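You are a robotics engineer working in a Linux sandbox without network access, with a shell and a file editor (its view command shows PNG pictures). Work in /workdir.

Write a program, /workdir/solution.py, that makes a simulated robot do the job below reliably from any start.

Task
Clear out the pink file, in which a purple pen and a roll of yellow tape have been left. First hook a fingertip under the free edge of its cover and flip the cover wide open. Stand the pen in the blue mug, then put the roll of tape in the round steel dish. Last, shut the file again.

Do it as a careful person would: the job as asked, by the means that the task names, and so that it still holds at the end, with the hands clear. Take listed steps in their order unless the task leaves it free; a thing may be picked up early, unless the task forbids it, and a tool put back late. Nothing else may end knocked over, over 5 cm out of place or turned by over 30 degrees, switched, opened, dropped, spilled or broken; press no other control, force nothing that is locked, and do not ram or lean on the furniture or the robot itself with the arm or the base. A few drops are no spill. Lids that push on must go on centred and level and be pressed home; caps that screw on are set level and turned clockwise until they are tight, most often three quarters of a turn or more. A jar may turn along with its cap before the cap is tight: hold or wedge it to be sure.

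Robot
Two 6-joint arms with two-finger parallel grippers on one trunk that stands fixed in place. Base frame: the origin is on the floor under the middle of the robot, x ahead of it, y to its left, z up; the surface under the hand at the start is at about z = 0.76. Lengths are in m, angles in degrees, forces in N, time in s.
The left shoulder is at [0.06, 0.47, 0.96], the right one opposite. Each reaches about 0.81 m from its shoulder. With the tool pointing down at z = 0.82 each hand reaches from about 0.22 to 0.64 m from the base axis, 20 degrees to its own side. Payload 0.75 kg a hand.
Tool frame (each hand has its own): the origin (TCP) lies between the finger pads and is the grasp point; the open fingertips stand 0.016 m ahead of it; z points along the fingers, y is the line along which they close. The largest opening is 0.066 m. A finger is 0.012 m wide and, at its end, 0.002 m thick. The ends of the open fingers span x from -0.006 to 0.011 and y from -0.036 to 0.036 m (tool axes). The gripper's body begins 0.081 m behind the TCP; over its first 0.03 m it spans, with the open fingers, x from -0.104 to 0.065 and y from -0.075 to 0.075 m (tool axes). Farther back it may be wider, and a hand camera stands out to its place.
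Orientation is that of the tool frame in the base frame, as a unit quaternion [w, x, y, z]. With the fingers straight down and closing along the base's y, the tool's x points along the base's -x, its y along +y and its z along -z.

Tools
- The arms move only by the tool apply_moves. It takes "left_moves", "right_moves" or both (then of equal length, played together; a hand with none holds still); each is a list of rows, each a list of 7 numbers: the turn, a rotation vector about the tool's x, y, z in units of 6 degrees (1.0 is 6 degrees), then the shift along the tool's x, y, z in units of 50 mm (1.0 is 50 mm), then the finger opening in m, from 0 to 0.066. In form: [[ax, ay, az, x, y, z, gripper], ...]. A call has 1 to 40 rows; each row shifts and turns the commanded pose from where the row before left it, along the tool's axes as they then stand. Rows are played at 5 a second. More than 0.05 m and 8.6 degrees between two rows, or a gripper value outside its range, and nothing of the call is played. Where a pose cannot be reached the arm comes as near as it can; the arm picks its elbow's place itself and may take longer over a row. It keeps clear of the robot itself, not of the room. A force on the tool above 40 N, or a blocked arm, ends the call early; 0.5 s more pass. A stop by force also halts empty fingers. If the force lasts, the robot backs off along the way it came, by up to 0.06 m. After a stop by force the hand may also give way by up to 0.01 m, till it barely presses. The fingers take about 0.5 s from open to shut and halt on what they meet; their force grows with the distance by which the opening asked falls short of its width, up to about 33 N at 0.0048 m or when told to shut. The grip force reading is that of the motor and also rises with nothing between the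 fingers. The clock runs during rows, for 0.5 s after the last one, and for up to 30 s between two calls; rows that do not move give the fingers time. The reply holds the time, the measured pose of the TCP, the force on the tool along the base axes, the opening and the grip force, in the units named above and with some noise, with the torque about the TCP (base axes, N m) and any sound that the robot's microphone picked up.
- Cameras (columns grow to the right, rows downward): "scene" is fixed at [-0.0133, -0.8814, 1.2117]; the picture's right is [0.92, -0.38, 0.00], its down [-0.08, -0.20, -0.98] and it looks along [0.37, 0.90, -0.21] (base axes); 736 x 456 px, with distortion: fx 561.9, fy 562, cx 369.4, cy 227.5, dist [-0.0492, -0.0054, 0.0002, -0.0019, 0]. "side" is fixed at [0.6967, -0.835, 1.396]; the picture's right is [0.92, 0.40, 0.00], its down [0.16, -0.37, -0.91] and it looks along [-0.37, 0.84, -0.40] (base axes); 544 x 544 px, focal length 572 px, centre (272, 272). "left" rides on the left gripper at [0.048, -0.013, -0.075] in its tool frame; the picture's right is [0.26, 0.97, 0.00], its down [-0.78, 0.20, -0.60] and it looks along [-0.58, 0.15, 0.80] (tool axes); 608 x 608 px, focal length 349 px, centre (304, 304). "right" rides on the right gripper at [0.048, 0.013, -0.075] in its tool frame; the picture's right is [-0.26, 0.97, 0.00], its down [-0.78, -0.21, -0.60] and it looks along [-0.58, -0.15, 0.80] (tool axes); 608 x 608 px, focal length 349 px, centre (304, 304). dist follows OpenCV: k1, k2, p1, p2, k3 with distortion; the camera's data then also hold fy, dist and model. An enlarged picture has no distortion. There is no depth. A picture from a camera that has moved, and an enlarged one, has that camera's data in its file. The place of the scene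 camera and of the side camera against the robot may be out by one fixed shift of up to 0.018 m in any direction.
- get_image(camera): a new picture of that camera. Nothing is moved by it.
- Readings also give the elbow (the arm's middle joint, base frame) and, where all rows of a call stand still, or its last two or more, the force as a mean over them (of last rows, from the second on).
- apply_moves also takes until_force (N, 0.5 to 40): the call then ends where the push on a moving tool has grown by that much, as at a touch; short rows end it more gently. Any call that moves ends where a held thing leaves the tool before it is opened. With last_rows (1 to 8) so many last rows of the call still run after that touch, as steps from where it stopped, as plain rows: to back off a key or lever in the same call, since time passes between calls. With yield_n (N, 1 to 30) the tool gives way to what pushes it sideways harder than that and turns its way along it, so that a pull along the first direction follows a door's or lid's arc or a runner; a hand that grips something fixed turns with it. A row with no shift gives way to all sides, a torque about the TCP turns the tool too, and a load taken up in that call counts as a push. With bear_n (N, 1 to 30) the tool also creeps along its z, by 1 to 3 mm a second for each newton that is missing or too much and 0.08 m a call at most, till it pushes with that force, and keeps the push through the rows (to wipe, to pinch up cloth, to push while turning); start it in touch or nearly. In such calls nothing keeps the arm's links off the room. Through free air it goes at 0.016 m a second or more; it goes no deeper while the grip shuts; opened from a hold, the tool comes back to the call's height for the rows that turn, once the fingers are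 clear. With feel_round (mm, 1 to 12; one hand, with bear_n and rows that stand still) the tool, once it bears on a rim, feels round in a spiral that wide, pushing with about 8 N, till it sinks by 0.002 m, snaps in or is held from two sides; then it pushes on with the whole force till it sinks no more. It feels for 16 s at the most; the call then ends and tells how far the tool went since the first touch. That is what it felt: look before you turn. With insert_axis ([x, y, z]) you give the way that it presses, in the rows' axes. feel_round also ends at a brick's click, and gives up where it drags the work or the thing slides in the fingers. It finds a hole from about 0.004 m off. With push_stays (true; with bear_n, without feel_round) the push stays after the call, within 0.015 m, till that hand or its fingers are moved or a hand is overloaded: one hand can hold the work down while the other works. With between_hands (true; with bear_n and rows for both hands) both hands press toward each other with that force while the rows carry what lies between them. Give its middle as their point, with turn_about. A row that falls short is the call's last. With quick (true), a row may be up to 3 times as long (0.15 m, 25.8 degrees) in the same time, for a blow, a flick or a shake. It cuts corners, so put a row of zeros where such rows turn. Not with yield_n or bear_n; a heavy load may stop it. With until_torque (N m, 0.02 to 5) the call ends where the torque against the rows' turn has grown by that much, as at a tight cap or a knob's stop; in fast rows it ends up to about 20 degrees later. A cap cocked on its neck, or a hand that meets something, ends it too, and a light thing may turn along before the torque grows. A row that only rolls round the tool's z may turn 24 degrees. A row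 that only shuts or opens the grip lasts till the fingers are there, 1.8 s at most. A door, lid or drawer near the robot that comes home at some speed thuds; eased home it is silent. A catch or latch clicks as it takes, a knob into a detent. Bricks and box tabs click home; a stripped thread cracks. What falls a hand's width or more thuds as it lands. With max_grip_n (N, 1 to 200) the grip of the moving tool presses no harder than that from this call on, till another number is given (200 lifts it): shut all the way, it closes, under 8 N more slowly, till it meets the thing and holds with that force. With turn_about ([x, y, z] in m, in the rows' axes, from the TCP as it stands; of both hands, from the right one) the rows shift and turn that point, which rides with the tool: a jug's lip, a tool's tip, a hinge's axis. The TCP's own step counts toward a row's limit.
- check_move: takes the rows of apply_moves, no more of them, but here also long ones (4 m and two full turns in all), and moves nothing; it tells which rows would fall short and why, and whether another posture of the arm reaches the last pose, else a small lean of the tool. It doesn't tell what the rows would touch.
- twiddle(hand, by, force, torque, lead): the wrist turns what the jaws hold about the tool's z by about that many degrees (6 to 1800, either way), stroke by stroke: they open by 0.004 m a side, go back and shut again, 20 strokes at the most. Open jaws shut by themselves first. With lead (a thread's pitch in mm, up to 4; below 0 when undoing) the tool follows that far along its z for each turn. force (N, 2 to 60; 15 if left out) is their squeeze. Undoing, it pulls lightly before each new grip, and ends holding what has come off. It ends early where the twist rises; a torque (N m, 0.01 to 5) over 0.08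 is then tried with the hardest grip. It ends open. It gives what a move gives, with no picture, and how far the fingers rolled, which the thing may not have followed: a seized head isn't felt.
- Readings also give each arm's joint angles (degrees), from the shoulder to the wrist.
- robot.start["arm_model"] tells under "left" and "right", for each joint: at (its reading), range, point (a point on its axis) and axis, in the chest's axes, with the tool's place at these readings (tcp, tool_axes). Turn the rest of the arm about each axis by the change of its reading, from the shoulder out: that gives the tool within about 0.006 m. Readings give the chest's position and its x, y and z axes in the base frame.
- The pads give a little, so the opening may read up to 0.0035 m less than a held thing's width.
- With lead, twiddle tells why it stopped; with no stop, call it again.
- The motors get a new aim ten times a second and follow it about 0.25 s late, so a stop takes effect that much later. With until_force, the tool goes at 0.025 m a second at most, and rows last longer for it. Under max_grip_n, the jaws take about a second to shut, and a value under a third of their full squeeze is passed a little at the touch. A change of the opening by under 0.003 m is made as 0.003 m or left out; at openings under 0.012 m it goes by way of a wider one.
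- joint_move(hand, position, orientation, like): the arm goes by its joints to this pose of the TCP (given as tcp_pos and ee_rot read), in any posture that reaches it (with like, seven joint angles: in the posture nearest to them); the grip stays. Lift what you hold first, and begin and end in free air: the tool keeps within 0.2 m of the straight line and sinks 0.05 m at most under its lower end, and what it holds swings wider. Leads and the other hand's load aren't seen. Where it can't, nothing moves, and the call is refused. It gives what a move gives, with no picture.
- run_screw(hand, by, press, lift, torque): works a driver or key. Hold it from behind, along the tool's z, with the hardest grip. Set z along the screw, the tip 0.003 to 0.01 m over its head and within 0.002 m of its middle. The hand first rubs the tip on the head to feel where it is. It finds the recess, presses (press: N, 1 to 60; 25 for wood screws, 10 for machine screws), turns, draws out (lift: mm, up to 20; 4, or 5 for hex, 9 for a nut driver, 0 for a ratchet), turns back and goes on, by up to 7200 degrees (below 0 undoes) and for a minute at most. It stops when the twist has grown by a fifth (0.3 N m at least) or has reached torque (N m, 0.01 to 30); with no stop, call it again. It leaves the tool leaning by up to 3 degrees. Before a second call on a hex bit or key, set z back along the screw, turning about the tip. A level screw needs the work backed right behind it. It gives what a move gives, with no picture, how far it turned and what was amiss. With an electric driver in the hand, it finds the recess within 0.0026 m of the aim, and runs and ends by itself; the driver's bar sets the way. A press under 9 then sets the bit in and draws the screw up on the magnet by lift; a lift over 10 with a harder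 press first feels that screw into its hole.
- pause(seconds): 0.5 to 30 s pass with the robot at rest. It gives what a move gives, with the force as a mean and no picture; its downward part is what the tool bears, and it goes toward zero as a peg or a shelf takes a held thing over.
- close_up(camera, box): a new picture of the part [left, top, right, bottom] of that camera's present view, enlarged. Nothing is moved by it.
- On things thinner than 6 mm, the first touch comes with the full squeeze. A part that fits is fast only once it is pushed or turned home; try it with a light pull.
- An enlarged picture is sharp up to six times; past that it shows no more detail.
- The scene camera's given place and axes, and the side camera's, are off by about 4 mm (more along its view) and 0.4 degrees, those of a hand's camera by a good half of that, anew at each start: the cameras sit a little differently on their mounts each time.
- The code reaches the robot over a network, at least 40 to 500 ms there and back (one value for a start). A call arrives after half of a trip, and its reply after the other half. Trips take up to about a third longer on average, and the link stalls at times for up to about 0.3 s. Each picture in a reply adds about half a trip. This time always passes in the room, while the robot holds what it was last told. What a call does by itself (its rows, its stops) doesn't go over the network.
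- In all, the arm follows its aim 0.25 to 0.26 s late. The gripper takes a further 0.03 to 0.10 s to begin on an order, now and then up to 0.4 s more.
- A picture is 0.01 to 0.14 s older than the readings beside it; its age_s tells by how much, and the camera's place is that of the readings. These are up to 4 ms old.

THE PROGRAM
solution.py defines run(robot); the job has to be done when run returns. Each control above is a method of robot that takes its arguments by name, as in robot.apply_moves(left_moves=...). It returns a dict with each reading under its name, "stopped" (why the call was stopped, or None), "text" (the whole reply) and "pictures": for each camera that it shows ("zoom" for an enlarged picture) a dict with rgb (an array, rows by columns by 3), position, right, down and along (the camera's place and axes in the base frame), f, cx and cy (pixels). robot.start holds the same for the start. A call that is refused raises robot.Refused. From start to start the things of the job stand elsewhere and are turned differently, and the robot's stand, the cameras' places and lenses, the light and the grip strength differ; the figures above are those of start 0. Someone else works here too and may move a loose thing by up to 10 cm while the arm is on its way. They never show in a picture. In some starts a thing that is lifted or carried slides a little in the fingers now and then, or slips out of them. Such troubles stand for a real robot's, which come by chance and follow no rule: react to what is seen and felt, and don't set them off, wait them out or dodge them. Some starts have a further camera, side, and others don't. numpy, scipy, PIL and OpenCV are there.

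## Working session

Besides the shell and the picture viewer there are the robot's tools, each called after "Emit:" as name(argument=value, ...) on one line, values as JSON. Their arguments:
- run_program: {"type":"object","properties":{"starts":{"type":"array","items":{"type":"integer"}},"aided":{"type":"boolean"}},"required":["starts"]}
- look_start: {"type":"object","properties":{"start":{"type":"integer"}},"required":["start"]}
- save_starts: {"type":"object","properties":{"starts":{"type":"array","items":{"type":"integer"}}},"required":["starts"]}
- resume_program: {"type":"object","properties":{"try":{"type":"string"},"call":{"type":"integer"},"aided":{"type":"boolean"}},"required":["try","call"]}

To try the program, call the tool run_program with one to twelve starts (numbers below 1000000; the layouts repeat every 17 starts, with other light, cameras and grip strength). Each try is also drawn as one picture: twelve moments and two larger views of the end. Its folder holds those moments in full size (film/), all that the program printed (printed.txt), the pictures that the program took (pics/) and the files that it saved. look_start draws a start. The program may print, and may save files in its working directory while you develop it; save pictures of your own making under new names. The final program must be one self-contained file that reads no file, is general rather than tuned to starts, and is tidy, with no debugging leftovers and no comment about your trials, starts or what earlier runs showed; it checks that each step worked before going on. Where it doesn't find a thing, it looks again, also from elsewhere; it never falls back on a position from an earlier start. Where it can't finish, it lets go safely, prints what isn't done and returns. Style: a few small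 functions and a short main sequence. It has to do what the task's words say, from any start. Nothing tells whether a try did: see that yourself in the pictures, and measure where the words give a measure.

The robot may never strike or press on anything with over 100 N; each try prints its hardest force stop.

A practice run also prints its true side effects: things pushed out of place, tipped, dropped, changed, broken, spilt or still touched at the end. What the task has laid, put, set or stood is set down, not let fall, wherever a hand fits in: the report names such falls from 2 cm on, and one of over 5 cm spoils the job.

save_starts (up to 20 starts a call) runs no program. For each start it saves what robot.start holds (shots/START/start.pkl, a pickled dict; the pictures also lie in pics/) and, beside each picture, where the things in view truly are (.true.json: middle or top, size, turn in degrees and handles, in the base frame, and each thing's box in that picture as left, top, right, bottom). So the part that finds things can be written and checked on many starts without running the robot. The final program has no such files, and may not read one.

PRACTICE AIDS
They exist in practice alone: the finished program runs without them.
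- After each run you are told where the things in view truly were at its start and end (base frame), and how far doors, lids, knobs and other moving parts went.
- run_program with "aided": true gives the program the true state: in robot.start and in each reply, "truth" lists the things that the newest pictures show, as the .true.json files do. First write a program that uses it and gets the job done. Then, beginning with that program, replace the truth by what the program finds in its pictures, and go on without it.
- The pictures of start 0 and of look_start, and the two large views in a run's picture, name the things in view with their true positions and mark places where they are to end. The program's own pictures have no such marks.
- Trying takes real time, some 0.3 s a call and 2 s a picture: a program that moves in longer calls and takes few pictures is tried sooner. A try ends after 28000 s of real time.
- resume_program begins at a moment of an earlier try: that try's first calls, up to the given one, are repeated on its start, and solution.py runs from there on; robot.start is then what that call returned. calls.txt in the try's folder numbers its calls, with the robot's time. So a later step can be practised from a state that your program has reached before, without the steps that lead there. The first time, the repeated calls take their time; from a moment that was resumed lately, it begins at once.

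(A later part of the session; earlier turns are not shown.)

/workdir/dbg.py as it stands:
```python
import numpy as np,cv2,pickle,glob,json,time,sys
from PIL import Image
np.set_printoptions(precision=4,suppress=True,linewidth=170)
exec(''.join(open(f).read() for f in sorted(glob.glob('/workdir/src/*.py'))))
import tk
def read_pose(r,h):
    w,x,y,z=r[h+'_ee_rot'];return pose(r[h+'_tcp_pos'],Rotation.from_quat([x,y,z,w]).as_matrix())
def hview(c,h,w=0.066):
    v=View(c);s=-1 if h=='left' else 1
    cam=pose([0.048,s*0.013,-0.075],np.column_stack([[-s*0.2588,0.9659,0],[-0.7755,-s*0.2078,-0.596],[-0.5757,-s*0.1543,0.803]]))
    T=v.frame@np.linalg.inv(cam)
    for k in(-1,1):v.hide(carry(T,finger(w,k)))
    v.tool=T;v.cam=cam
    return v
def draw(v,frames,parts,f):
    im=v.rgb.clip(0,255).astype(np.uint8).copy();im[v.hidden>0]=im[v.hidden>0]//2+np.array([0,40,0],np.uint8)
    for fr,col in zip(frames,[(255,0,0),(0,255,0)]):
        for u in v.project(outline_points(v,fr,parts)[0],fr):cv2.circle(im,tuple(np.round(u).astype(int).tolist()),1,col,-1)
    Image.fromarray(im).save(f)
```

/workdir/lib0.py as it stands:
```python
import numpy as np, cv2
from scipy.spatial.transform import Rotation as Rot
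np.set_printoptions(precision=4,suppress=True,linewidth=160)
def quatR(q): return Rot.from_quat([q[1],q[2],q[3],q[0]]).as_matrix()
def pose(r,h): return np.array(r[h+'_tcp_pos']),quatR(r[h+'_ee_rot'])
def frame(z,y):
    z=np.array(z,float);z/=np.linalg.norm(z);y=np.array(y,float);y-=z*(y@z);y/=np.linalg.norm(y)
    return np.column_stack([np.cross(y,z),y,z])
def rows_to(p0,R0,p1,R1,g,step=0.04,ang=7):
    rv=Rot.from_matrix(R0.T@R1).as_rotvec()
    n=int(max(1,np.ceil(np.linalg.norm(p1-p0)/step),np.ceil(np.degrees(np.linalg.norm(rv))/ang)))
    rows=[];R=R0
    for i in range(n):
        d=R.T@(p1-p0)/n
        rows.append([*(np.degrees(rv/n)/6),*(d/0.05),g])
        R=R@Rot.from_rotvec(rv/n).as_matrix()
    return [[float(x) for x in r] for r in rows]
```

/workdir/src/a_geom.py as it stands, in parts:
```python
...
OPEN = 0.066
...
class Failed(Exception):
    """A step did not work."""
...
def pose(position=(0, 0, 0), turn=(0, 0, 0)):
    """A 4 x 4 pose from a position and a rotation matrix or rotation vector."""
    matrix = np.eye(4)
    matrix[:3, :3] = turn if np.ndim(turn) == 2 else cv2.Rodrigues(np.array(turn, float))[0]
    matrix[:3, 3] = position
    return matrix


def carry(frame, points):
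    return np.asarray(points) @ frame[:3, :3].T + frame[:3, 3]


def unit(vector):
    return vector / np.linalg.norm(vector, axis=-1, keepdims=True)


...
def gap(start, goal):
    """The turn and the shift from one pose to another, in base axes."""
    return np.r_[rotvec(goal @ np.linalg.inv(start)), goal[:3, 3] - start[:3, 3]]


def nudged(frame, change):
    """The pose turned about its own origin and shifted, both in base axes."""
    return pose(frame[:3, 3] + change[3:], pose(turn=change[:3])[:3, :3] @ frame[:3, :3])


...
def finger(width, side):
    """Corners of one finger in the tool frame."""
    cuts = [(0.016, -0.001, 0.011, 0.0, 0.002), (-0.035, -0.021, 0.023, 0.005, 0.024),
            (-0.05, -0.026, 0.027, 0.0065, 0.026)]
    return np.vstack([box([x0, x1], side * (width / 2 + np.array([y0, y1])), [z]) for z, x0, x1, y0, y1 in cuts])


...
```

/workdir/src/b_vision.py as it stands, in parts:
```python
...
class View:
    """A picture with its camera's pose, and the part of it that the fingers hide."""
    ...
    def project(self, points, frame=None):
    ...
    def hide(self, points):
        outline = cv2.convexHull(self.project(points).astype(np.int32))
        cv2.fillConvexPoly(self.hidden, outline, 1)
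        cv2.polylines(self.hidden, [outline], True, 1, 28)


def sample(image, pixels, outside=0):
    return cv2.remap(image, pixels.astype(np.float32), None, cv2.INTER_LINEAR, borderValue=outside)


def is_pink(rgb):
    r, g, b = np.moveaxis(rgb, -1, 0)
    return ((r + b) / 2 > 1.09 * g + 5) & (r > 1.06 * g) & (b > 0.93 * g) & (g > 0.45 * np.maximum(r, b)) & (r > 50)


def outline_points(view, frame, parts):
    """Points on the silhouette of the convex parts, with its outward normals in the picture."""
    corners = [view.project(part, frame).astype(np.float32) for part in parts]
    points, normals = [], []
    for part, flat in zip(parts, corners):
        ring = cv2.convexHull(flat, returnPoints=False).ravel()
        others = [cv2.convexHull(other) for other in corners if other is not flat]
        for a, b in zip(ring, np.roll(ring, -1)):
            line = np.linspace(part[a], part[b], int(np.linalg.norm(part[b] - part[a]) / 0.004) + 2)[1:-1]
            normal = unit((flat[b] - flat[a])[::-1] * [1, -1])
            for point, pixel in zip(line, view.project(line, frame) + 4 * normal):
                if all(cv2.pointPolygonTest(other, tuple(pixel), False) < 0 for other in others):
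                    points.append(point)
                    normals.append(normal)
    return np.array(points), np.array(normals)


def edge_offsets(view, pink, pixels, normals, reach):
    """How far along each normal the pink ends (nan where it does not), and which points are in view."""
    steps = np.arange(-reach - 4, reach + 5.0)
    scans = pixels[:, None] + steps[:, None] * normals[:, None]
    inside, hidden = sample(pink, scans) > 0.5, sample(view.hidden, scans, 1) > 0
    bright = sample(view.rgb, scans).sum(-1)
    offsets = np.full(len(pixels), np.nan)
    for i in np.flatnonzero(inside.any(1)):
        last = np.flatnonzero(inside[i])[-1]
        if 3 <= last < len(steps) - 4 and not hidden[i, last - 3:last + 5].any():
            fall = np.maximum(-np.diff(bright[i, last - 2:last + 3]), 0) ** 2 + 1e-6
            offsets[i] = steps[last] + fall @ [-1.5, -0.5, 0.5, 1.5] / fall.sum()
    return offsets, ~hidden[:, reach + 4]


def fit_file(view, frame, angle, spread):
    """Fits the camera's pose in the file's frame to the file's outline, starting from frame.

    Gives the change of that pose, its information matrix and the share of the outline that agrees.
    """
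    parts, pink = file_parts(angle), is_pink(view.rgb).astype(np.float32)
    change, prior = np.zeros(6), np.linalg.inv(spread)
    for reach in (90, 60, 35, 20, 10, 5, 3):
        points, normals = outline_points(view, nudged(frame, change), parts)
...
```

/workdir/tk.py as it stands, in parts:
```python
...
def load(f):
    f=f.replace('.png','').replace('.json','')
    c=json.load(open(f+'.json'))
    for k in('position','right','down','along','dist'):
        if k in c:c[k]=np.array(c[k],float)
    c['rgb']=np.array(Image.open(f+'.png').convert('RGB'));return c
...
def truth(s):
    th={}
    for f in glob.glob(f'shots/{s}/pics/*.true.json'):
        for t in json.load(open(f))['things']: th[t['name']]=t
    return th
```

View /workdir/v/m.jpg

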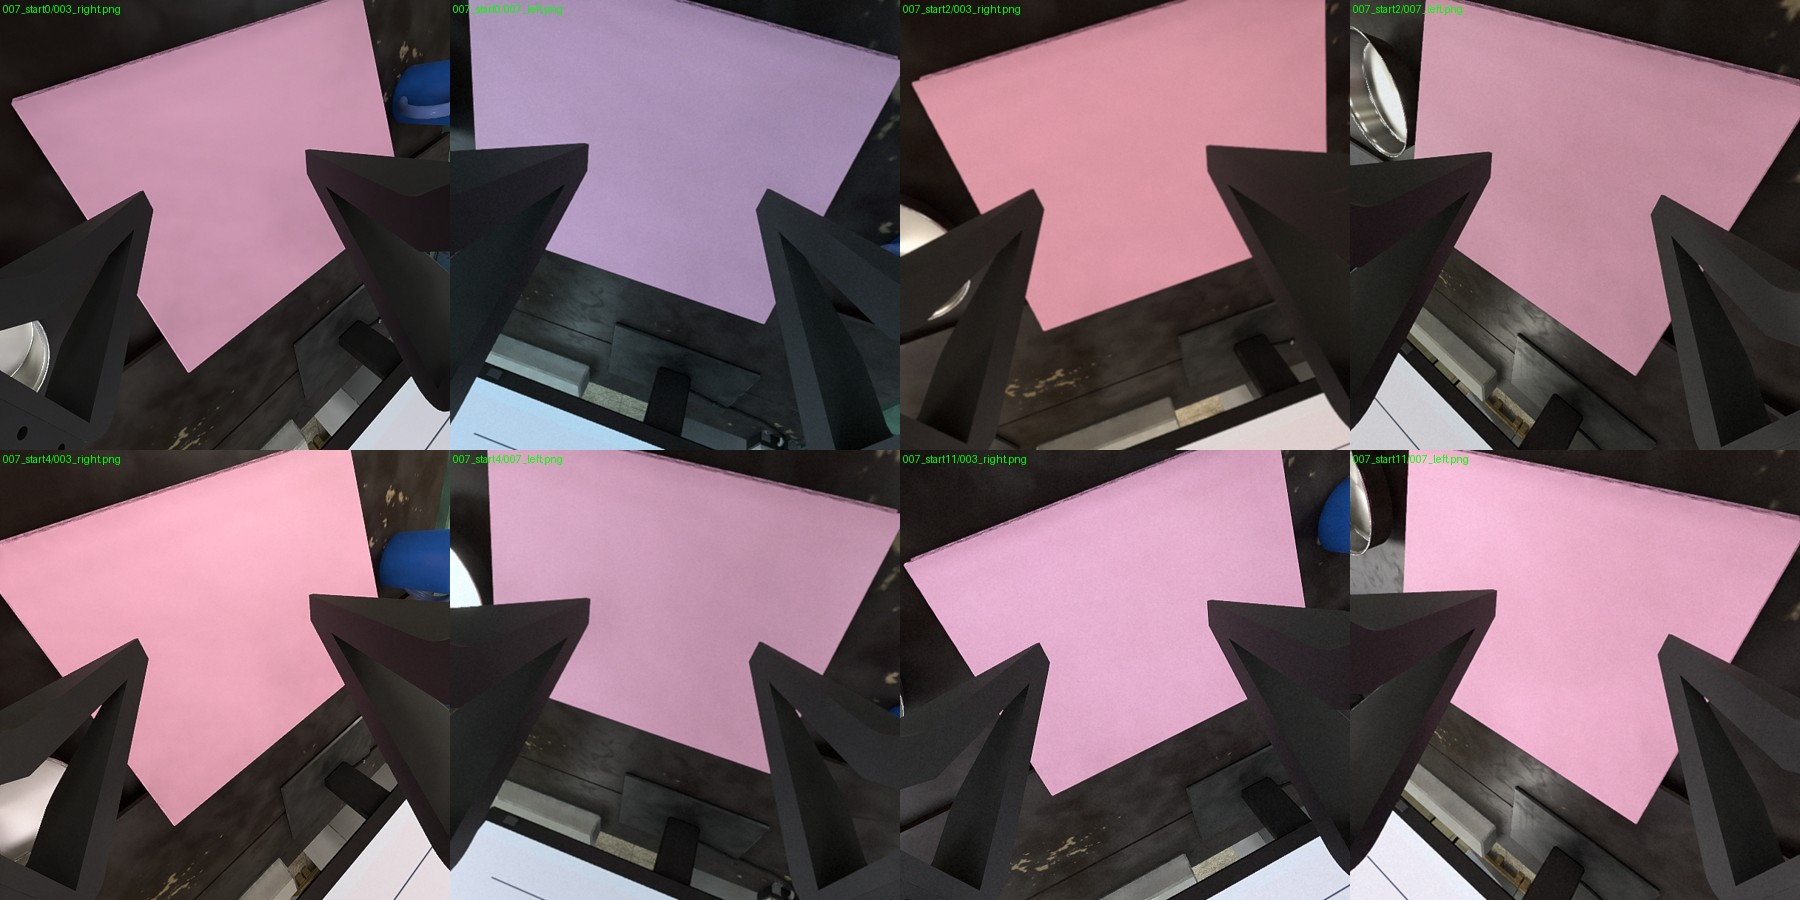

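View /workdir/start0/pics/000_scene.png

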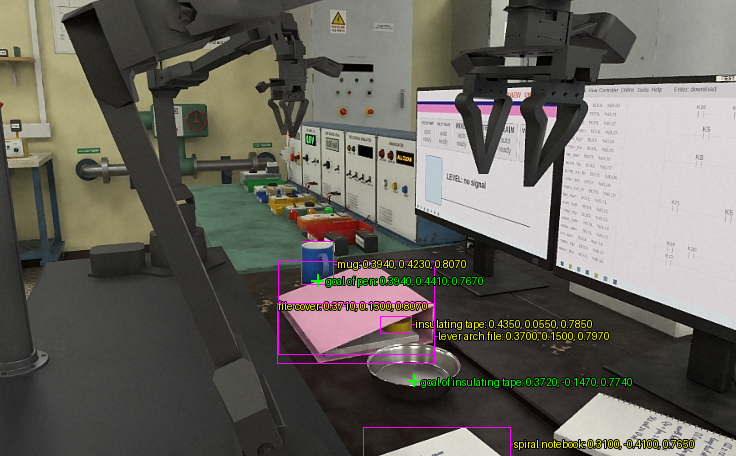

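```bash
cd /workdir && cat > t9.py <<'EOF'
from dbg import *
res={}
for h in('right','left'):
  for s in (0,1,2,3,4,5,6,8,9,10,11,12):
    f=sorted(glob.glob(f'runs/007_start{s}/pics/*{h}.png'))[-1]
    c=tk.load(f);v=hview(c,h)
    pk=is_pink(v.rgb).astype(np.float32)
    br=v.rgb.sum(-1)
    out=[]
    for side in(-1,1):
        # rough tip corners
        P=np.array([[-0.001,side*0.033,0.016],[0.011,side*0.033,0.016]])
        u=v.project(carry(v.tool,P))
        mid=u.mean(0)
        x0,y0=(mid-70).astype(int)
        sub=br[y0:y0+140,x0:x0+140]
        lo,hi=np.percentile(sub,8),np.percentile(sub,80)
        big=cv2.resize(sub,None,fx=4,fy=4,interpolation=cv2.INTER_CUBIC)
        m=(big<(lo+hi)/2).astype(np.uint8)
        cs,_=cv2.findContours(m,cv2.RETR_EXTERNAL,cv2.CHAIN_APPROX_NONE)
        cc=max(cs,key=cv2.contourArea)
        ap=cv2.approxPolyDP(cc,5,True).reshape(-1,2)
        ap=(ap+0.5)/4-0.5+[x0,y0]
        near=ap[np.linalg.norm(ap-mid,axis=1)<45]
        near=near[np.argsort(near[:,1])]
        out.append((u,near))
    print(h,s,c['f'],c['rgb'].shape,[ (np.round(n,1).tolist()) for u,n in out], 'nom',np.round(out[0][0],1).tolist(),np.round(out[1][0],1).tolist())
EOF
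python3 t9.py
```

```text
right 0 348.8 (608, 608, 3) [[[192.9, 257.4], [188.6, 258.1], [206.4, 282.6]], [[419.6, 201.4], [412.4, 202.6], [414.4, 234.6]]] nom [[201.3, 282.0], [183.7, 248.6]] [[417.2, 231.1], [413.9, 190.0]]
right 1 348.8 (608, 608, 3) [[[194.4, 254.1], [188.1, 255.1], [207.1, 280.1]], [[422.4, 197.4], [415.4, 198.6], [416.6, 230.9]]] nom [[201.3, 282.0], [183.7, 248.6]] [[417.2, 231.1], [413.9, 190.0]]
right 2 348.8 (608, 608, 3) [[[179.9, 255.4], [175.1, 255.9], [193.9, 281.1]], [[419.6, 195.6], [414.1, 196.9], [415.1, 230.4]]] nom [[201.3, 282.0], [183.7, 248.6]] [[417.2, 231.1], [413.9, 190.0]]
right 3 348.8 (608, 608, 3) [[[184.4, 252.1], [179.4, 253.1], [198.4, 278.4]], [[421.9, 193.1], [413.6, 194.1], [415.1, 229.1]]] nom [[201.3, 282.0], [183.7, 248.6]] [[417.2, 231.1], [413.9, 190.0]]
right 4 348.8 (608, 608, 3) [[[185.9, 254.4], [177.1, 257.1], [200.1, 281.4]], [[423.6, 193.9], [418.1, 195.1], [419.4, 229.9]]] nom [[201.3, 282.0], [183.7, 248.6]] [[417.2, 231.1], [413.9, 190.0]]
right 5 348.8 (608, 608, 3) [[[172.4, 253.4], [187.6, 280.9]], [[427.6, 192.1], [409.9, 193.1], [412.1, 228.9]]] nom [[201.3, 282.0], [183.7, 248.6]] [[417.2, 231.1], [413.9, 190.0]]
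right 6 348.8 (608, 608, 3) [[[192.4, 257.4], [185.1, 259.4], [205.6, 282.9]], [[419.9, 201.1], [412.9, 202.4], [414.1, 233.4]]] nom [[201.3, 282.0], [183.7, 248.6]] [[417.2, 231.1], [413.9, 190.0]]
right 8 348.8 (608, 608, 3) [[[198.4, 249.4], [193.4, 250.1], [210.9, 274.1]], [[419.4, 192.9], [420.4, 225.4]]] nom [[201.3, 282.0], [183.7, 248.6]] [[417.2, 231.1], [413.9, 190.0]]
right 9 348.8 (608, 608, 3) [[[184.6, 255.1], [179.4, 255.6], [198.4, 281.4]], [[423.9, 197.6], [412.4, 198.6], [413.6, 231.6]]] nom [[201.3, 282.0], [183.7, 248.6]] [[417.2, 231.1], [413.9, 190.0]]
right 10 348.8 (608, 608, 3) [[[181.9, 249.4], [177.1, 249.9], [196.4, 276.9]], [[426.9, 189.1], [418.1, 190.6], [419.9, 226.4]]] nom [[201.3, 282.0], [183.7, 248.6]] [[417.2, 231.1], [413.9, 190.0]]
right 11 348.8 (608, 608, 3) [[[188.1, 260.4], [179.4, 263.1], [201.9, 286.6]], [[423.6, 202.1], [415.6, 203.1], [416.9, 236.9]]] nom [[201.3, 282.0], [183.7, 248.6]] [[417.2, 231.1], [413.9, 190.0]]
right 12 348.8 (608, 608, 3) [[[195.4, 263.4], [189.1, 264.1], [208.4, 288.9]], [[426.1, 206.6], [420.4, 207.9], [421.6, 240.6]]] nom [[201.3, 282.0], [183.7, 248.6]] [[417.2, 231.1], [413.9, 190.0]]
left 0 348.8 (608, 608, 3) [[[174.4, 193.1], [186.1, 194.4], [184.9, 230.1]], [[428.1, 254.9], [442.6, 260.4], [412.9, 283.4]]] nom [[189.8, 231.1], [193.1, 190.0]] [[405.7, 282.0], [423.3, 248.6]]
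left 1 348.8 (608, 608, 3) [[[183.6, 205.1], [188.9, 206.4], [187.6, 239.1]], [[415.1, 262.1], [425.6, 266.1], [401.4, 288.4]]] nom [[189.8, 231.1], [193.1, 190.0]] [[405.7, 282.0], [423.3, 248.6]]
left 2 348.8 (608, 608, 3) [[[181.1, 204.9], [190.9, 206.1], [189.1, 239.4]], [[420.1, 263.1], [425.9, 264.1], [405.9, 289.6]]] nom [[189.8, 231.1], [193.1, 190.0]] [[405.7, 282.0], [423.3, 248.6]]
left 3 348.8 (608, 608, 3) [[[181.9, 203.1], [188.6, 204.4], [187.1, 238.1]], [[416.4, 261.1], [423.4, 263.4], [402.4, 287.6]]] nom [[189.8, 231.1], [193.1, 190.0]] [[405.7, 282.0], [423.3, 248.6]]
left 4 348.8 (608, 608, 3) [[[181.4, 199.4], [187.9, 200.4], [186.9, 233.9]], [[417.4, 259.1], [423.6, 260.4], [403.6, 285.1]]] nom [[189.8, 231.1], [193.1, 190.0]] [[405.7, 282.0], [423.3, 248.6]]
left 5 348.8 (608, 608, 3) [[[185.1, 187.1], [196.4, 188.4], [194.9, 222.4]], [[427.6, 248.1], [431.6, 248.6], [413.1, 275.1]]] nom [[189.8, 231.1], [193.1, 190.0]] [[405.7, 282.0], [423.3, 248.6]]
left 6 348.8 (608, 608, 3) [[[192.1, 200.1], [198.9, 202.1], [196.1, 234.6]], [[419.1, 257.6], [423.6, 258.4], [405.1, 283.1]]] nom [[189.8, 231.1], [193.1, 190.0]] [[405.7, 282.0], [423.3, 248.6]]
left 8 348.8 (608, 608, 3) [[[175.1, 185.1], [181.9, 186.9], [180.9, 223.1]], [[424.4, 247.9], [430.6, 249.4], [409.1, 276.4]]] nom [[189.8, 231.1], [193.1, 190.0]] [[405.7, 282.0], [423.3, 248.6]]
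left 9 348.8 (608, 608, 3) [[[184.4, 204.6], [191.6, 205.9], [190.1, 237.4]], [[410.6, 259.6], [416.9, 261.1], [397.6, 285.1]]] nom [[189.8, 231.1], [193.1, 190.0]] [[405.7, 282.0], [423.3, 248.6]]
left 10 348.8 (608, 608, 3) [[[177.9, 200.6], [183.6, 202.1], [182.6, 234.1]], [[412.1, 259.1], [421.9, 262.1], [398.9, 285.1]]] nom [[189.8, 231.1], [193.1, 190.0]] [[405.7, 282.0], [423.3, 248.6]]
left 11 348.8 (608, 608, 3) [[[184.9, 188.1], [197.6, 189.6], [195.9, 223.6]], [[430.1, 248.6], [434.9, 249.1], [415.4, 275.9]]] nom [[189.8, 231.1], [193.1, 190.0]] [[405.7, 282.0], [423.3, 248.6]]
left 12 348.8 (608, 608, 3) [[[170.9, 202.9], [181.9, 203.9], [181.1, 237.6]], [[417.1, 261.9], [421.6, 262.4], [402.9, 288.6]]] nom [[189.8, 231.1], [193.1, 190.0]] [[405.7, 282.0], [423.3, 248.6]]
```

```bash
cd /workdir && python3 - <<'EOF'
import pickle,numpy as np
s=pickle.load(open('shots/0/start.pkl','rb'))
print([k for k in s])
print(s['arm_model']['right'])
print({k:v for k,v in s['pictures']['right'].items() if k!='rgb'})
print({k:v for k,v in s['pictures']['scene'].items() if k!='rgb'})
import tk
for i in range(17):
    t=tk.truth(i);y0=t['file cover']['centre'][1]
    d=[v for k,v in t.items() if 'dish' in k][0];m=[v for k,v in t.items() if 'mug' in k][0]
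    print(i,y0,'dish',np.round(np.array(d['centre'])-[0,y0,0],3),'mug',np.round(np.array(m['centre'])-[0,y0,0],3),m['size'],m.get('turn'))
EOF
cat dev1.py | sed -n 1,200p | tail -60
```

```text
['stopped', 'text', 'clock', 'left_tcp_pos', 'left_ee_rot', 'left_force', 'left_ft_torque', 'left_width', 'left_finger_force', 'left_joint angles', 'left_elbow', 'right_tcp_pos', 'right_ee_rot', 'right_force', 'right_ft_torque', 'right_width', 'right_finger_force', 'right_joint angles', 'right_elbow', 'chest position', 'chest axes', 'pictures', 'arm_model']
{'at': [-0.08, -19.29, 0.0, 90.92, -0.1, 108.8, -0.03], 'range': [[-175.0, 175.0], [-104.0, 70.0], [0.0, 0.0], [2.0, 178.0], [-175.0, 175.0], [-105.0, 126.0], [-175.0, 175.0]], 'point': [[0.06, -0.47, -0.0481], [0.06, -0.47, 0.0], [0.06, -0.47, 0.0], [0.0171, -0.4699, 0.3028], [0.2069, -0.4702, 0.3659], [0.3018, -0.4703, 0.3974], [0.301, -0.4705, 0.2926]], 'axis': [[0.0, 0.0, 1.0], [0.0013, 1.0, 0.0], [0.0, 0.0, 0.0], [0.0013, 1.0, 0.0], [0.949, -0.0013, 0.3152], [0.0019, 1.0, -0.0016], [-0.0075, -0.0016, -1.0]], 'slides': [False, False, False, False, False, False, False], 'tcp': [0.3004, -0.4706, 0.1976], 'tool_axes': [[-1.0, 0.0022, 0.0067], [0.0022, 1.0, -0.0016], [-0.0067, -0.0016, -1.0]]}
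{'position': array([ 0.2534, -0.4587,  1.2299]), 'right': array([ 0.2589,  0.9659, -0.0021]), 'down': array([ 0.7782, -0.2073,  0.5928]), 'along': array([ 0.5721, -0.1552, -0.8054]), 'f': 348.8, 'cx': 304.0, 'cy': 304.0, 'age_s': 0.049}
{'position': array([-0.0133, -0.8814,  1.2117]), 'right': array([ 0.9246, -0.381 ,  0.    ]), 'down': array([-0.0818, -0.1986, -0.9767]), 'along': array([ 0.3721,  0.903 , -0.2148]), 'f': 561.9, 'cx': 369.4, 'cy': 227.5, 'fy': 562.0, 'dist': array([-0.0492, -0.0054,  0.0002, -0.0019,  0.    ]), 'model': 'radial', 'age_s': 0.123}
def aim(az,tilt):
    a,t=np.radians([az,tilt]);return np.array([np.cos(a)*np.sin(t),np.sin(a)*np.sin(t),-np.cos(t)])
class Arm:
    def __init__(s,robot,h):
        s.robot=robot;s.h=h;s.r=robot.start;s.p,s.R=pose(s.r,h);s.x=np.zeros(6);s.g=0.066;s.lag=np.zeros(3)
    def true(s):
        p,R=pose(s.r,s.h);return p+s.x[3:],Rot.from_rotvec(s.x[:3]).as_matrix()@R
    def go(s,poses,step=0.03,ang=6,**kw):
        rows=[]
        for p,R in poses:
            p=np.array(p)-s.x[3:]+s.lag;R=Rot.from_rotvec(-s.x[:3]).as_matrix()@R
            rows+=rows_to(s.p,s.R,p,R,s.g,step,ang);s.p,s.R=p,R
        for i in range(0,len(rows),40):
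            s.r=s.robot.apply_moves(**{s.h+'_moves':rows[i:i+40]},**kw)
        t,T=s.true()
        print('go',np.array(poses[-1][0]),'err',((t-poses[-1][0])*1000).round(1),np.degrees(Rot.from_matrix(T@poses[-1][1].T).as_rotvec()).round(1),'lag',(s.lag*1000).round(0),s.r['stopped'],s.r[s.h+'_force'],s.r[s.h+'_joint angles'],[t['now'] for t in s.r['truth'] if 'now' in t and t['name']=='file cover'],s.r.get('sound'))
    def settle(s,p,R,n=3):
        s.go([(p,R)])
        for i in range(n):
            e=p-s.true()[0]
            if np.abs(e).max()<0.0015:break
            s.lag+=e*0.9;s.go([(p,R)])
    def look(s,y0,use=True):
        c=s.robot.get_image(camera=s.h)['pictures'][s.h];p,R=pose(s.r,s.h)
        try:
            x,n,res,sd=fit(moved(c,p,s.x),p+s.x[3:],Rot.from_rotvec(s.x[:3]).as_matrix()@R,s.g,cover(y0),f'fit{s.r["clock"]}.png',prior=(0.1,0.02) if not s.x.any() else (0.02,0.005))
        except Exception as e: print(e);return
        print('fit',np.degrees(x[:3]).round(2),(x[3:]*1000).round(1),n,res.round(2),(sd[3:]*1000).round(1))
        if use:s.x=s.x+x
def sweep(al,y0):
    A=[0,20,45,90,130,170]
    r=np.interp(al,A,[0.205,0.2,0.195,0.18,0.15,0.125]);az=np.interp(al,A,[90,88,85,80,72,66]);tl=np.interp(al,A,[55,62,68,72,68,62])
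    a=np.radians(al);n=np.array([np.sin(a),0,np.cos(a)])
    R=frame(aim(az,tl),n)
    e=np.array([0.484-r*np.cos(a),y0-0.16,0.836+r*np.sin(a)])
    return e-R@[0.005,0,-0.018],R
def run(robot):
    y0=[t for t in robot.start['truth'] if t['name']=='file cover'][0]['centre'][1]
    L=Arm(robot,'left');L.go([([0.3,0.55,1.15],ypr(0,0,0))])
    a=Arm(robot,'right')
    R=frame(aim(88,33),[0,0,1]);off=R@[0.005,-0.033,0.016]
    tip=np.array([0.265,y0-0.16,0.768])
    a.go([(tip+[0.03,-0.01,0.17]-off,R)]);a.look(y0)
    a.go([(tip+[0.0,-0.015,0.08]-off,R)]);a.look(y0)
    a.settle(tip+[0,-0.012,0.02]-off,R);a.look(y0)
    a.settle(tip+[0,-0.008,0.0]-off,R);a.look(y0,False)
    zoom=lambda:robot.close_up(camera='side',box=[180,280,320,420])
    zoom()
    a.go([(tip+[0,0.009,0.0]-off,R)],step=0.004);a.look(y0,False);zoom()
    a.go([(tip+[-0.002,0.012,0.02]-off,R)],step=0.004);robot.get_image(camera='right');zoom()
    a.go([(tip+[-0.002,0.025,0.04]-off,R)],step=0.005);robot.get_image(camera='right');zoom()
    for A in ([0,10,20],[30,40,50],[60,70,80],[90,100],[110,120],[130,140]):
        a.go([sweep(x,y0) for x in A]);robot.get_image(camera='scene');robot.get_image(camera='right')
    p,R=sweep(140,y0)
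    a.go([(p+[0,-0.07,0.02],R)]);print(a.r['text']);robot.get_image(camera='scene')
    a.go([([0.3,-0.35,1.1],frame(aim(60,20),[0,1,0]))]);robot.get_image(camera='scene')
    L.go([([0.33,y0+0.06,1.02],ypr(-45,10,0))]);robot.get_image(camera='left');robot.get_image(camera='side')Traceback (most recent call last):
  File "<stdin>", line 11, in <module>
KeyError: 'centre'
```

```bash
cd /workdir && python3 - <<'EOF'
import pickle,numpy as np
import tk
t=tk.truth(0)
for k,v in t.items():print(k,v)
for i in range(17):
    t=tk.truth(i);y0=t['file cover']['centre'][1]
    g=lambda v:np.array(v.get('centre',v.get('top')))
    d=[v for k,v in t.items() if 'dish' in k][0];m=[v for k,v in t.items() if 'mug' in k][0]
    print(i,y0,'dish',np.round(g(d)-[0,y0,0],3),'mug',np.round(g(m)-[0,y0,0],3),m['size'],m.get('turn'))
EOF
```

```text
file cover {'name': 'file cover', 'centre': [0.371, 0.15, 0.807], 'handles': [[0.257, 0.15, 0.778]], 'moves': 'turns', 'axis': [0.0, 1.0, 0.0], 'pivot': [0.484, 0.15, 0.836], 'now': -14.5, 'shut_open': [-15.0, 170.0], 'box': [66, 0, 382, 277]}
mug blue {'name': 'mug blue', 'top': [0.394, 0.441, 0.767], 'size': [0.051, 0.051], 'yaw': -90.0}
insulating tape {'name': 'insulating tape', 'centre': [0.435, 0.055, 0.785], 'size': [0.062, 0.062, 0.019], 'yaw': -90.0, 'tilt': 0, 'foot_top_z': [0.776, 0.795]}
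parts dish {'name': 'parts dish', 'top': [0.372, -0.147, 0.774], 'size': [0.094, 0.094], 'yaw': -147.0}
spiral notebook {'name': 'spiral notebook', 'centre': [0.31, -0.41, 0.765], 'size': [0.16, 0.215, 0.011], 'yaw': 6.0, 'tilt': 0, 'foot_top_z': [0.76, 0.771]}
lever arch file {'name': 'lever arch file', 'centre': [0.37, 0.15, 0.797], 'size': [0.23, 0.32, 0.075], 'yaw': -180.0, 'tilt': 0, 'foot_top_z': [0.76, 0.835], 'box': [125, 0, 379, 80]}
mug {'name': 'mug', 'centre': [0.394, 0.423, 0.807], 'size': [0.116, 0.078, 0.095], 'yaw': -90.0, 'tilt': 0, 'foot_top_z': [0.76, 0.855], 'handles': [[0.394, 0.369, 0.815]], 'box': [385, 190, 483, 270]}
0 0.15 dish [ 0.372 -0.297  0.774] mug [0.394 0.291 0.767] [0.051, 0.051] None
1 0.15 dish [ 0.263 -0.295  0.774] mug [0.313 0.298 0.767] [0.051, 0.051] None
2 -0.15 dish [ 0.375 -0.269  0.774] mug [0.314 0.304 0.767] [0.051, 0.051] None
3 -0.15 dish [ 0.416 -0.277  0.774] mug [0.422 0.325 0.767] [0.051, 0.051] None
4 0.15 dish [ 0.409 -0.267  0.774] mug [0.425 0.297 0.767] [0.051, 0.051] None
5 -0.15 dish [ 0.432 -0.33   0.774] mug [0.344 0.247 0.767] [0.051, 0.051] None
6 0.15 dish [ 0.412 -0.275  0.774] mug [0.438 0.319 0.767] [0.051, 0.051] None
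7 0.2 dish [ 0.355 -0.319  0.774] mug [0.345 0.344 0.767] [0.051, 0.051] None
8 0.15 dish [ 0.338 -0.333  0.774] mug [0.38  0.345 0.767] [0.051, 0.051] None
9 0.1 dish [ 0.336 -0.288  0.774] mug [0.462 0.275 0.767] [0.051, 0.051] None
10 0.15 dish [ 0.338 -0.326  0.774] mug [0.418 0.291 0.767] [0.051, 0.051] NoneTraceback (most recent call last):
  File "<stdin>", line 8, in <module>
IndexError: list index out of range
```

```bash
cd /workdir && sed -i '/^from scipy.optimize import least_squares$/d' src/a_geom.py && cat > src/c_arm.py <<'EOF'


# ---------------------------------------------------------------- arms

class Arm:
    """One arm. It takes and gives true tool poses: the joints' offsets and friction are made up for."""

    JOINTS = [0, 1, 3, 4, 5, 6]

    def __init__(self, robot, side):
        self.robot, self.side, self.reply = robot, side, robot.start
        self.sign = 1 if side == 'left' else -1
        model = {key: np.array(value) for key, value in robot.start['arm_model'][side].items()}
        chest = pose(robot.start['chest position'], np.transpose(robot.start['chest axes']))
        self.axes = unit(model['axis'][self.JOINTS]) @ chest[:3, :3].T
        self.points = carry(chest, model['point'][self.JOINTS])
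        self.rest = np.radians(model['at'][self.JOINTS])
        self.limits = np.radians(model['range'][self.JOINTS] + [4, -4]).T
        self.tool = chest @ pose(model['tcp'], Rotation.from_matrix(model['tool_axes'].T).as_matrix())
        self.mount = np.linalg.inv(self.read_pose()) @ View(robot.start['pictures'][side]).frame
        self.offsets = np.zeros(6)
        self.command, self.aimed, self.way = self.read_pose(), self.read_joints(), np.ones(6)
        self.opening = OPEN

    def read(self, name):
        return self.reply[f'{self.side}_{name}']

    def read_pose(self):
        return pose(self.read('tcp_pos'), Rotation.from_quat(np.roll(self.read('ee_rot'), -1)).as_matrix())

    def read_joints(self):
        return np.radians(self.read('joint angles'))[self.JOINTS]

    def chain(self, joints):
        """The tool's pose at these joint angles, and its Jacobian."""
        frame, axes, points = np.eye(4), [], []
        for axis, point, angle in zip(self.axes, self.points, joints - self.rest):
            axes.append(frame[:3, :3] @ axis)
            points.append(carry(frame, point))
            frame = frame @ pose(point, axis * angle) @ pose(-point)
        frame = frame @ self.tool
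        return frame, np.hstack([axes, np.cross(axes, frame[:3, 3] - points)]).T

    def where(self):
        joints = self.read_joints()
        return self.chain(joints + self.offsets)[0] @ np.linalg.inv(self.chain(joints)[0]) @ self.read_pose()

    def solve(self, goal, joints=None):
        """The joint readings at which the tool truly has this pose; None if it is out of reach."""
        if joints is None:
            x, y, _ = carry(goal, [0, 0, -0.2]) - self.points[0]
            seed = np.r_[np.arctan2(y, x) * self.axes[0, 2], np.radians([10, 90, 0, 70])]
            rolls = [np.r_[seed, roll] for roll in (-2.0, 0.0, 2.0)]
            found = [q for q in (self.solve(goal, q) for q in rolls) if q is not None]
            return min(found, key=lambda q: abs(q[3]), default=None)
        scale = np.array([0.2, 0.2, 0.2, 1, 1, 1])
        for _ in range(60):
            frame, slope = self.chain(joints + self.offsets)
            miss, slope = gap(frame, goal) * scale, slope * scale[:, None]
            if np.linalg.norm(miss) < 1e-4:
                return joints
            step = slope.T @ np.linalg.solve(slope @ slope.T + 2e-5 * np.eye(6), miss)
            joints = np.clip(joints + step * min(1, 0.4 / np.abs(step).max()), *self.limits)
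        return None

    def lead(self, joints):
        """The pose to command so that shoulder and elbow, which trail by friction, stop at these readings."""
        moved = np.abs(joints - self.aimed) > 0.002
        self.way[moved], self.aimed[moved] = np.sign(joints - self.aimed)[moved], joints[moved]
        lever = np.linalg.norm((carry(self.chain(joints)[0], [0, 0, -0.2]) - self.points[0])[:2])
        shoulder = 0.39 - 1.24 * lever if self.way[1] > 0 else -0.22 - 5.3 * lever
        elbow = 0.1 if self.way[2] > 0 else -0.85
        return joints + np.radians([0, shoulder, elbow, 0, 0, 0])

    def jump(self, goal):
        """Goes to a pose through free air."""
        joints = self.solve(goal)
        if joints is None:
            raise Failed(f'the {self.side} arm cannot reach that far')
        self.aimed = self.read_joints()
        command = self.chain(self.lead(joints))[0]
        turn = np.roll(Rotation.from_matrix(command[:3, :3]).as_quat(), 1)
        self.reply = self.robot.joint_move(hand=self.side, position=command[:3, 3].tolist(), orientation=turn.tolist(),
                                           like=np.insert(np.degrees(joints), 2, 0).tolist())
        self.command = command
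        self.check_stop()

    def move(self, *goals, speed=0.15, opening=None):
        """Goes through the poses on straight lines."""
        self.opening = self.opening if opening is None else opening
        joints, commands = self.aimed.copy(), []
        start = self.chain(joints + self.offsets)[0]
        for goal in goals:
            change = gap(start, goal)
            count = int(np.linalg.norm(change * [0.3, 0.3, 0.3, 1, 1, 1]) * 5 / speed) + 1
            for share in np.arange(1, count + 1) / count:
                joints = self.solve(nudged(start, change * share), joints)
                if joints is None:
                    raise Failed(f'the {self.side} arm cannot follow its path')
                commands.append(self.chain(self.lead(joints))[0])
            start = goal
        self.play(commands)

    def play(self, commands, **options):
        rows = []
        for command in commands:
            change = gap(self.command, command)
            count = int(max(np.linalg.norm(change[:3]) / 0.14, np.linalg.norm(change[3:]) / 0.048)) + 1
            for _ in range(count):
                turn, shift = change.reshape(2, 3) @ self.command[:3, :3] / count
                rows.append(np.r_[np.degrees(turn) / 6, shift / 0.05, self.opening].tolist())
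                self.command = nudged(self.command, change / count)
        for first in range(0, len(rows), 40):
            self.reply = self.robot.apply_moves(**{f'{self.side}_moves': rows[first:first + 40]}, **options)
            self.check_stop()

    def check_stop(self):
        if self.reply['stopped']:
            self.command, self.aimed = self.read_pose(), self.read_joints()
            raise Failed(f'the {self.side} arm was stopped: {self.reply["stopped"]}')

    def grip(self, opening, **options):
        self.opening = opening
        self.play([self.command] * 3, **options)
        return self.read('width')

    def look(self):
        view = View(self.robot.get_image(camera=self.side)['pictures'][self.side])
        tool = self.where()
        view.frame = tool @ self.mount
        for side in (-1, 1):
            view.hide(carry(tool, finger(self.read('width'), side)))
        return view
EOF
cat > t10.py <<'EOF'
from dbg import *
# fingertip corner model: support function fit
def tip_supports(v,tool,frame,P):
    pass
data={}
for h in('right','left'):
  for s in (0,1,2,3,4,5,6,8,9,10,11,12):
    f=sorted(glob.glob(f'runs/007_start{s}/pics/*{h}.png'))[-1]
    c=tk.load(f);v=hview(c,h)
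    br=v.rgb.sum(-1);out=[]
    for side in(-1,1):
        mid=v.project(carry(v.tool,[0.004,side*0.033,0.016]))
        sub=cv2.getRectSubPix(br,(90,90),tuple(mid))
        big=cv2.resize(sub,None,fx=3,fy=3,interpolation=cv2.INTER_LINEAR)
        dark=big<np.percentile(big,[8,80]).mean()
        px=(np.argwhere(dark)[:,::-1]+0.5)/3-0.5-44.5+mid
        # directions
        a=v.project(carry(v.tool,[0.004,side*0.032,0.016]))-mid
        u=v.project(carry(v.tool,[0.005,side*0.033,0.016]))-mid
        d=unit(np.array([u[1],-u[0]]));d*=np.sign(d@a)
        dirs=[unit(d+k*unit(u)) for k in(-0.3,0.0,1.0)]
        out+=[(px@k).max()-mid@k for k in dirs]
    data[h,s]=out
    print(h,s,np.round(out,1))
  print(np.mean([v for k,v in data.items() if k[0]==h],0))
EOF
python3 t10.py
```

```text
right 0 [ 9.1  4.4 10.2  8.6  3.3 10.3]
right 1 [10.4  7.  14.   5.1  0.7 10.7]
right 2 [-2.9 -6.1  8.4  6.4  2.1 13. ]
right 3 [ 2.1 -0.8 12.8  5.9  2.3 15.1]
right 4 [ 3.3 -0.6 11.   2.2 -2.1 10.9]
right 5 [ -9.  -11.5   7.9   8.6   5.4  18.5]
right 6 [ 8.3  3.8 10.   8.5  3.2 10.1]
right 8 [15.1 12.9 19.5 -0.3 -3.5 11.6]
right 9 [ 1.5 -2.1 10.1  8.3  3.6 13. ]
right 10 [ 0.4 -1.8 14.6  0.4 -2.8 13.8]
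right 11 [ 3.9 -1.3  5.9  7.1  0.9  7.7]
right 12 [ 9.8  3.4  5.5  4.  -3.5  1. ]
[ 4.3356  0.6068 10.8303  5.3951  0.8062 11.305 ]
left 0 [-0.3 -5.   9.2 -3.  -6.7  8.5]
left 1 [ 5.5 -1.4  3.5  7.3  1.5  5.4]
left 2 [ 7.   0.1  5.2  2.6 -3.5  3. ]
left 3 [ 4.8 -1.8  4.7  6.4  0.7  5.8]
left 4 [ 3.  -2.6  6.9  5.8  0.7  7.6]
left 5 [ 6.2  4.4 21.  -1.7 -3.2 15.1]
left 6 [11.9  7.  13.8  4.6 -0.   8.4]
left 8 [-6.5 -9.5 10.9  2.  -0.  16.2]
left 9 [ 7.3  0.9  5.9 11.6  6.3  9.2]
left 10 [-0.8 -6.8  2.4 10.4  5.2  9.2]
left 11 [ 7.6  5.4 21.1 -4.1 -5.6 13.9]
left 12 [-1.  -8.1 -0.1  5.8 -0.3  5.2]
[ 3.7309 -1.4474  8.7091  3.9663 -0.4051  8.9703]
```

```bash
cd /workdir && python3 - <<'EOF'
s=open('src/b_vision.py').read()
s=s[:s.index('def outline_points')]+'''def outline_points(view, frame, parts):
    """Points on the silhouette of the convex parts, with its outward normals in the picture."""
    corners = [view.project(part, frame).astype(np.float32) for part in parts]
    points, normals = [], []
    for part, flat in zip(parts, corners):
        ring = cv2.convexHull(flat, returnPoints=False).ravel()
        others = [cv2.convexHull(other) for other in corners if other is not flat]
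        spacing = np.ptp(part, axis=0).max() / 70 + 0.0005
        for a, b in zip(ring, np.roll(ring, -1)):
            line = np.linspace(part[a], part[b], int(np.linalg.norm(part[b] - part[a]) / spacing) + 2)[1:-1]
            for point, pixel in zip(line, view.project(line, frame)):
                normal = unit((flat[b] - flat[a])[::-1] * [1, -1])
                if all(cv2.pointPolygonTest(other, tuple(pixel + 4 * normal), False) < 0 for other in others):
                    points.append(point)
                    normals.append(normal)
    return np.array(points), np.array(normals)


def edge_offsets(view, mask, pixels, normals, reach):
    """How far along each normal the mask ends (nan where it does not), and which points are in view."""
    steps = np.arange(-reach - 4, reach + 5.0)
    scans = pixels[:, None] + steps[:, None] * normals[:, None]
    inside, hidden = sample(mask, scans) > 0.5, sample(view.hidden, scans, 1) > 0
    bright = sample(view.rgb, scans).sum(-1)
    offsets = np.full(len(pixels), np.nan)
    for i in np.flatnonzero(inside.any(1)):
        last = np.flatnonzero(inside[i])[-1]
        if 3 <= last < len(steps) - 4 and not hidden[i, last - 3:last + 5].any():
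            slope = np.diff(bright[i, last - 2:last + 4]) ** 2 + 1e-6
            offsets[i] = steps[last] + slope @ np.arange(-1.5, 3) / slope.sum()
    return offsets, ~hidden[:, reach + 4]


def fit_outline(view, mask, frame, parts, spread, reaches=(90, 60, 35, 20, 10, 5, 3)):
    """Fits the camera's pose against the parts so that their outline lies on the mask's, starting from frame.

    Gives the change of that pose, its information matrix and the share of the outline that agrees.
    """
    change, prior = np.zeros(6), np.linalg.inv(spread)
    for reach in reaches:
        points, normals = outline_points(view, nudged(frame, change), parts)
        pixels = view.project(points, nudged(frame, change))
        offsets, seen = edge_offsets(view, mask.astype(np.float32), pixels, normals, reach)
        found = ~np.isnan(offsets)
        if found.sum() < 25:
            return change, np.zeros((6, 6)), 0.0
        points, normals, edges = points[found], normals[found], (pixels + offsets[:, None] * normals)[found]
        for _ in range(4):
            trials = [nudged(frame, change + step) for step in np.vstack([np.zeros(6), 1e-5 * np.eye(6)])]
            miss = np.array([((edges - view.project(points, trial)) * normals).sum(1) for trial in trials])
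            slope = (miss[0] - miss[1:]) / 1e-5
            weighted = slope / ((reach / 4) ** 2 + miss[0] ** 2)
            change = change + np.linalg.solve(weighted @ slope.T + prior, weighted @ miss[0] - prior @ change)
    return change, weighted @ slope.T, (np.abs(offsets) < 2).sum() / seen.sum()
'''
open('src/b_vision.py','w').write(s)
EOF
cat > t10.py <<'EOF'
from dbg import *
from scipy.optimize import least_squares
def tipm(p,side,w=0.066):
    p=np.array(p)/1000
    return np.vstack([box(p[0:2],side*(w/2+p[2:4]),[0.016]),box(p[4:6],side*(w/2+p[6:8]),[0.0])])
V=[]
for h in('right','left'):
  for s in (0,1,2,3,4,5,6,8,9,10,11,12):
    f=sorted(glob.glob(f'runs/007_start{s}/pics/*{h}.png'))[-1]
    c=tk.load(f);v=hview(c,h);v.hidden[:]=0
    v.m=np.linalg.inv(v.tool)@v.frame;v.name=(h,s);V.append(v)
p=np.array([-1,8.7,0,2,-7,13,1.6,8.])
sp=np.diag([0.004]*3+[0.004]*3)**2
for it in range(6):
    parts=[tipm(p,-1),tipm(p,1)];obs=[]
    for v in V:
        mask=~is_pink(v.rgb)
        v.ch,info,share=fit_outline(v,mask,v.m,parts,sp,(20,10,5,3));v.share=share
        fr=nudged(v.m,v.ch)
        pts,nr=outline_points(v,fr,parts);px=v.project(pts,fr)
        off,_=edge_offsets(v,mask.astype(np.float32),px,nr,5)
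        ok=~np.isnan(off)
        pts,nr,e=pts[ok],nr[ok],(px+off[:,None]*nr)[ok]
        # express points as linear function of params
        side=np.sign(pts[:,1]);t=(0.016-pts[:,2])/0.016
        q=p/1000
        x0=q[0]*(1-t)+q[4]*t;x1=q[1]*(1-t)+q[5]*t;y0=q[2]*(1-t)+q[6]*t;y1=q[3]*(1-t)+q[7]*t
        a=(pts[:,0]-x0)/(x1-x0);b=(np.abs(pts[:,1])-0.033-y0)/(y1-y0)
        obs.append((side,t,a,b,nr,e))
    def res(z):
        q=z[:8]/1000;out=[(z[:8]-[-1,8.7,0,2,-7,13,1.6,8.])*[.1,.1,30,3,.1,.1,.1,.1]]
        chs=z[8:].reshape(-1,6)
        for v,(side,t,a,b,nr,e),ch in zip(V,obs,chs):
            x0=q[0]*(1-t)+q[4]*t;x1=q[1]*(1-t)+q[5]*t;y0=q[2]*(1-t)+q[6]*t;y1=q[3]*(1-t)+q[7]*t
            P=np.c_[x0+a*(x1-x0),side*(0.033+y0+b*(y1-y0)),0.016*(1-t)]
            out+=[((e-v.project(P,nudged(v.m,ch/1000)))*nr).sum(1),ch/[4,4,4,3,3,3]]
        return np.concatenate(out)
    r=least_squares(res,np.r_[p,np.concatenate([v.ch*1000 for v in V])],loss='soft_l1',max_nfev=8)
    p=r.x[:8];print(p,np.sqrt(np.mean(r.fun**2)))
    if it==2:break
for v in V:
    ch,info,share=fit_outline(v,~is_pink(v.rgb),v.m,[tipm(p,-1),tipm(p,1)],sp,(20,10,5,3))
    fr=nudged(v.m,ch)
    tcp=carry(v.m,carry(np.linalg.inv(fr),[0,0,0]))
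    print(v.name,np.degrees(ch[:3]).round(2),(ch[3:]*1000).round(1),round(share,2),'tcp',(tcp*1000).round(1))
draw(v,[v.m,fr],[tipm(p,-1),tipm(p,1)],'v/a.png')
EOF
time python3 t10.py
```

```text
[-0.5307  8.8696 -0.0291  1.484  -8.0063 12.1637  2.3363  8.8847] 1.275114194150689
[ 0.0874  9.4786 -0.0266  1.4598 -7.999  12.4484  2.6307  9.3626] 1.2697755694899184
[ 0.1413  9.5697 -0.0245  1.2972 -8.0755 12.4472  2.7373  9.5777] 1.340087541382914
('right', 0) [ 0.5  -0.01 -0.77] [ 1.7 -2.1  2.4] 0.49 tcp [-1.5  2.1 -2.3]
('right', 1) [ 0.55  0.15 -1.02] [ 0.  -3.5  4.1] 0.55 tcp [-0.   3.3 -4.1]
('right', 2) [ 0.32  0.12 -0.16] [-0.9  1.3  2.8] 0.63 tcp [ 0.8 -1.1 -2.9]
('right', 3) [ 0.54  0.08 -0.9 ] [-2.3 -2.3  6.7] 0.53 tcp [ 2.4  2.2 -6.7]
('right', 4) [ 0.51  0.06 -0.88] [-2.3 -3.4  8.2] 0.54 tcp [ 2.3  3.3 -8.2]
('right', 5) [ 0.21  0.24 -0.42] [-3.3  0.9  5.9] 0.49 tcp [ 3.1 -1.  -6.1]
('right', 6) [ 0.37  0.05 -0.49] [ 2.  -1.1  0.7] 0.47 tcp [-2.   1.1 -0.6]
('right', 8) [ 0.48  0.13 -0.84] [-0.8 -4.8  3.3] 0.55 tcp [ 0.8  4.7 -3.4]
('right', 9) [ 0.33  0.04 -0.52] [0.1 0.1 1.9] 0.46 tcp [-0.  -0.1 -1.8]
('right', 10) [ 0.63  0.11 -1.21] [-4.1 -3.4  9.1] 0.54 tcp [ 4.2  3.2 -9.1]
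('right', 11) [ 0.31  0.1  -0.4 ] [ 1.  -1.   3.6] 0.5 tcp [-1.   1.1 -3.6]
('right', 12) [ 0.21  0.02 -0.19] [ 3.7 -1.1  0.4] 0.44 tcp [-3.7  1.1 -0.4]
('left', 0) [-0.29  0.01  0.05] [-1.9 -0.3  4.5] 0.63 tcp [ 1.9  0.  -4.5]
('left', 1) [-0.33  0.04  0.45] [2.5 1.3 2.7] 0.49 tcp [-2.4 -1.3 -2.7]
('left', 2) [-0.15  0.04 -0.08] [ 2.3 -0.7  1.5] 0.63 tcp [-2.3  0.5 -1.5]
('left', 3) [-0.52  0.04  0.93] [0.5 3.5 7.4] 0.53 tcp [-0.3 -3.3 -7.3]
('left', 4) [-0.13  0.04 -0.2 ] [1.4 0.3 1.1] 0.63 tcp [-1.5 -0.6 -1.1]
('left', 5) [-0.36  0.1   0.7 ] [-4.   1.8  7. ] 0.51 tcp [ 4.  -1.7 -7. ]
('left', 6) [-0.17  0.    0.17] [ 1.8 -0.4 -0.2] 0.5 tcp [-1.8  0.3  0.3]
('left', 8) [-0.14  0.02 -0.03] [-2.8  0.9  2.9] 0.42 tcp [ 2.8 -1.1 -2.8]
('left', 9) [-0.27  0.02  0.15] [ 4.2  0.2 -2.9] 0.62 tcp [-4.2 -0.5  2.9]
('left', 10) [-0.2   0.01  0.12] [2.1 1.8 1. ] 0.57 tcp [-2.1 -1.9 -0.9]
('left', 11) [-0.45  0.01  0.88] [-4.1  1.5  7.7] 0.52 tcp [ 4.2 -1.4 -7.6]
('left', 12) [-0.26  0.06  0.1 ] [1.4 1.2 3.4] 0.63 tcp [-1.5 -1.4 -3.4]
real	0m11.381s
user	0m12.274s
sys	0m0.375s
```

```bash
cd /workdir && python3 -c "
from PIL import Image
a=Image.open('v/a.png').crop((110,160,510,340)).resize((1600,720),Image.NEAREST);a.save('v/b.png')"
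```

```text
(no output)
```

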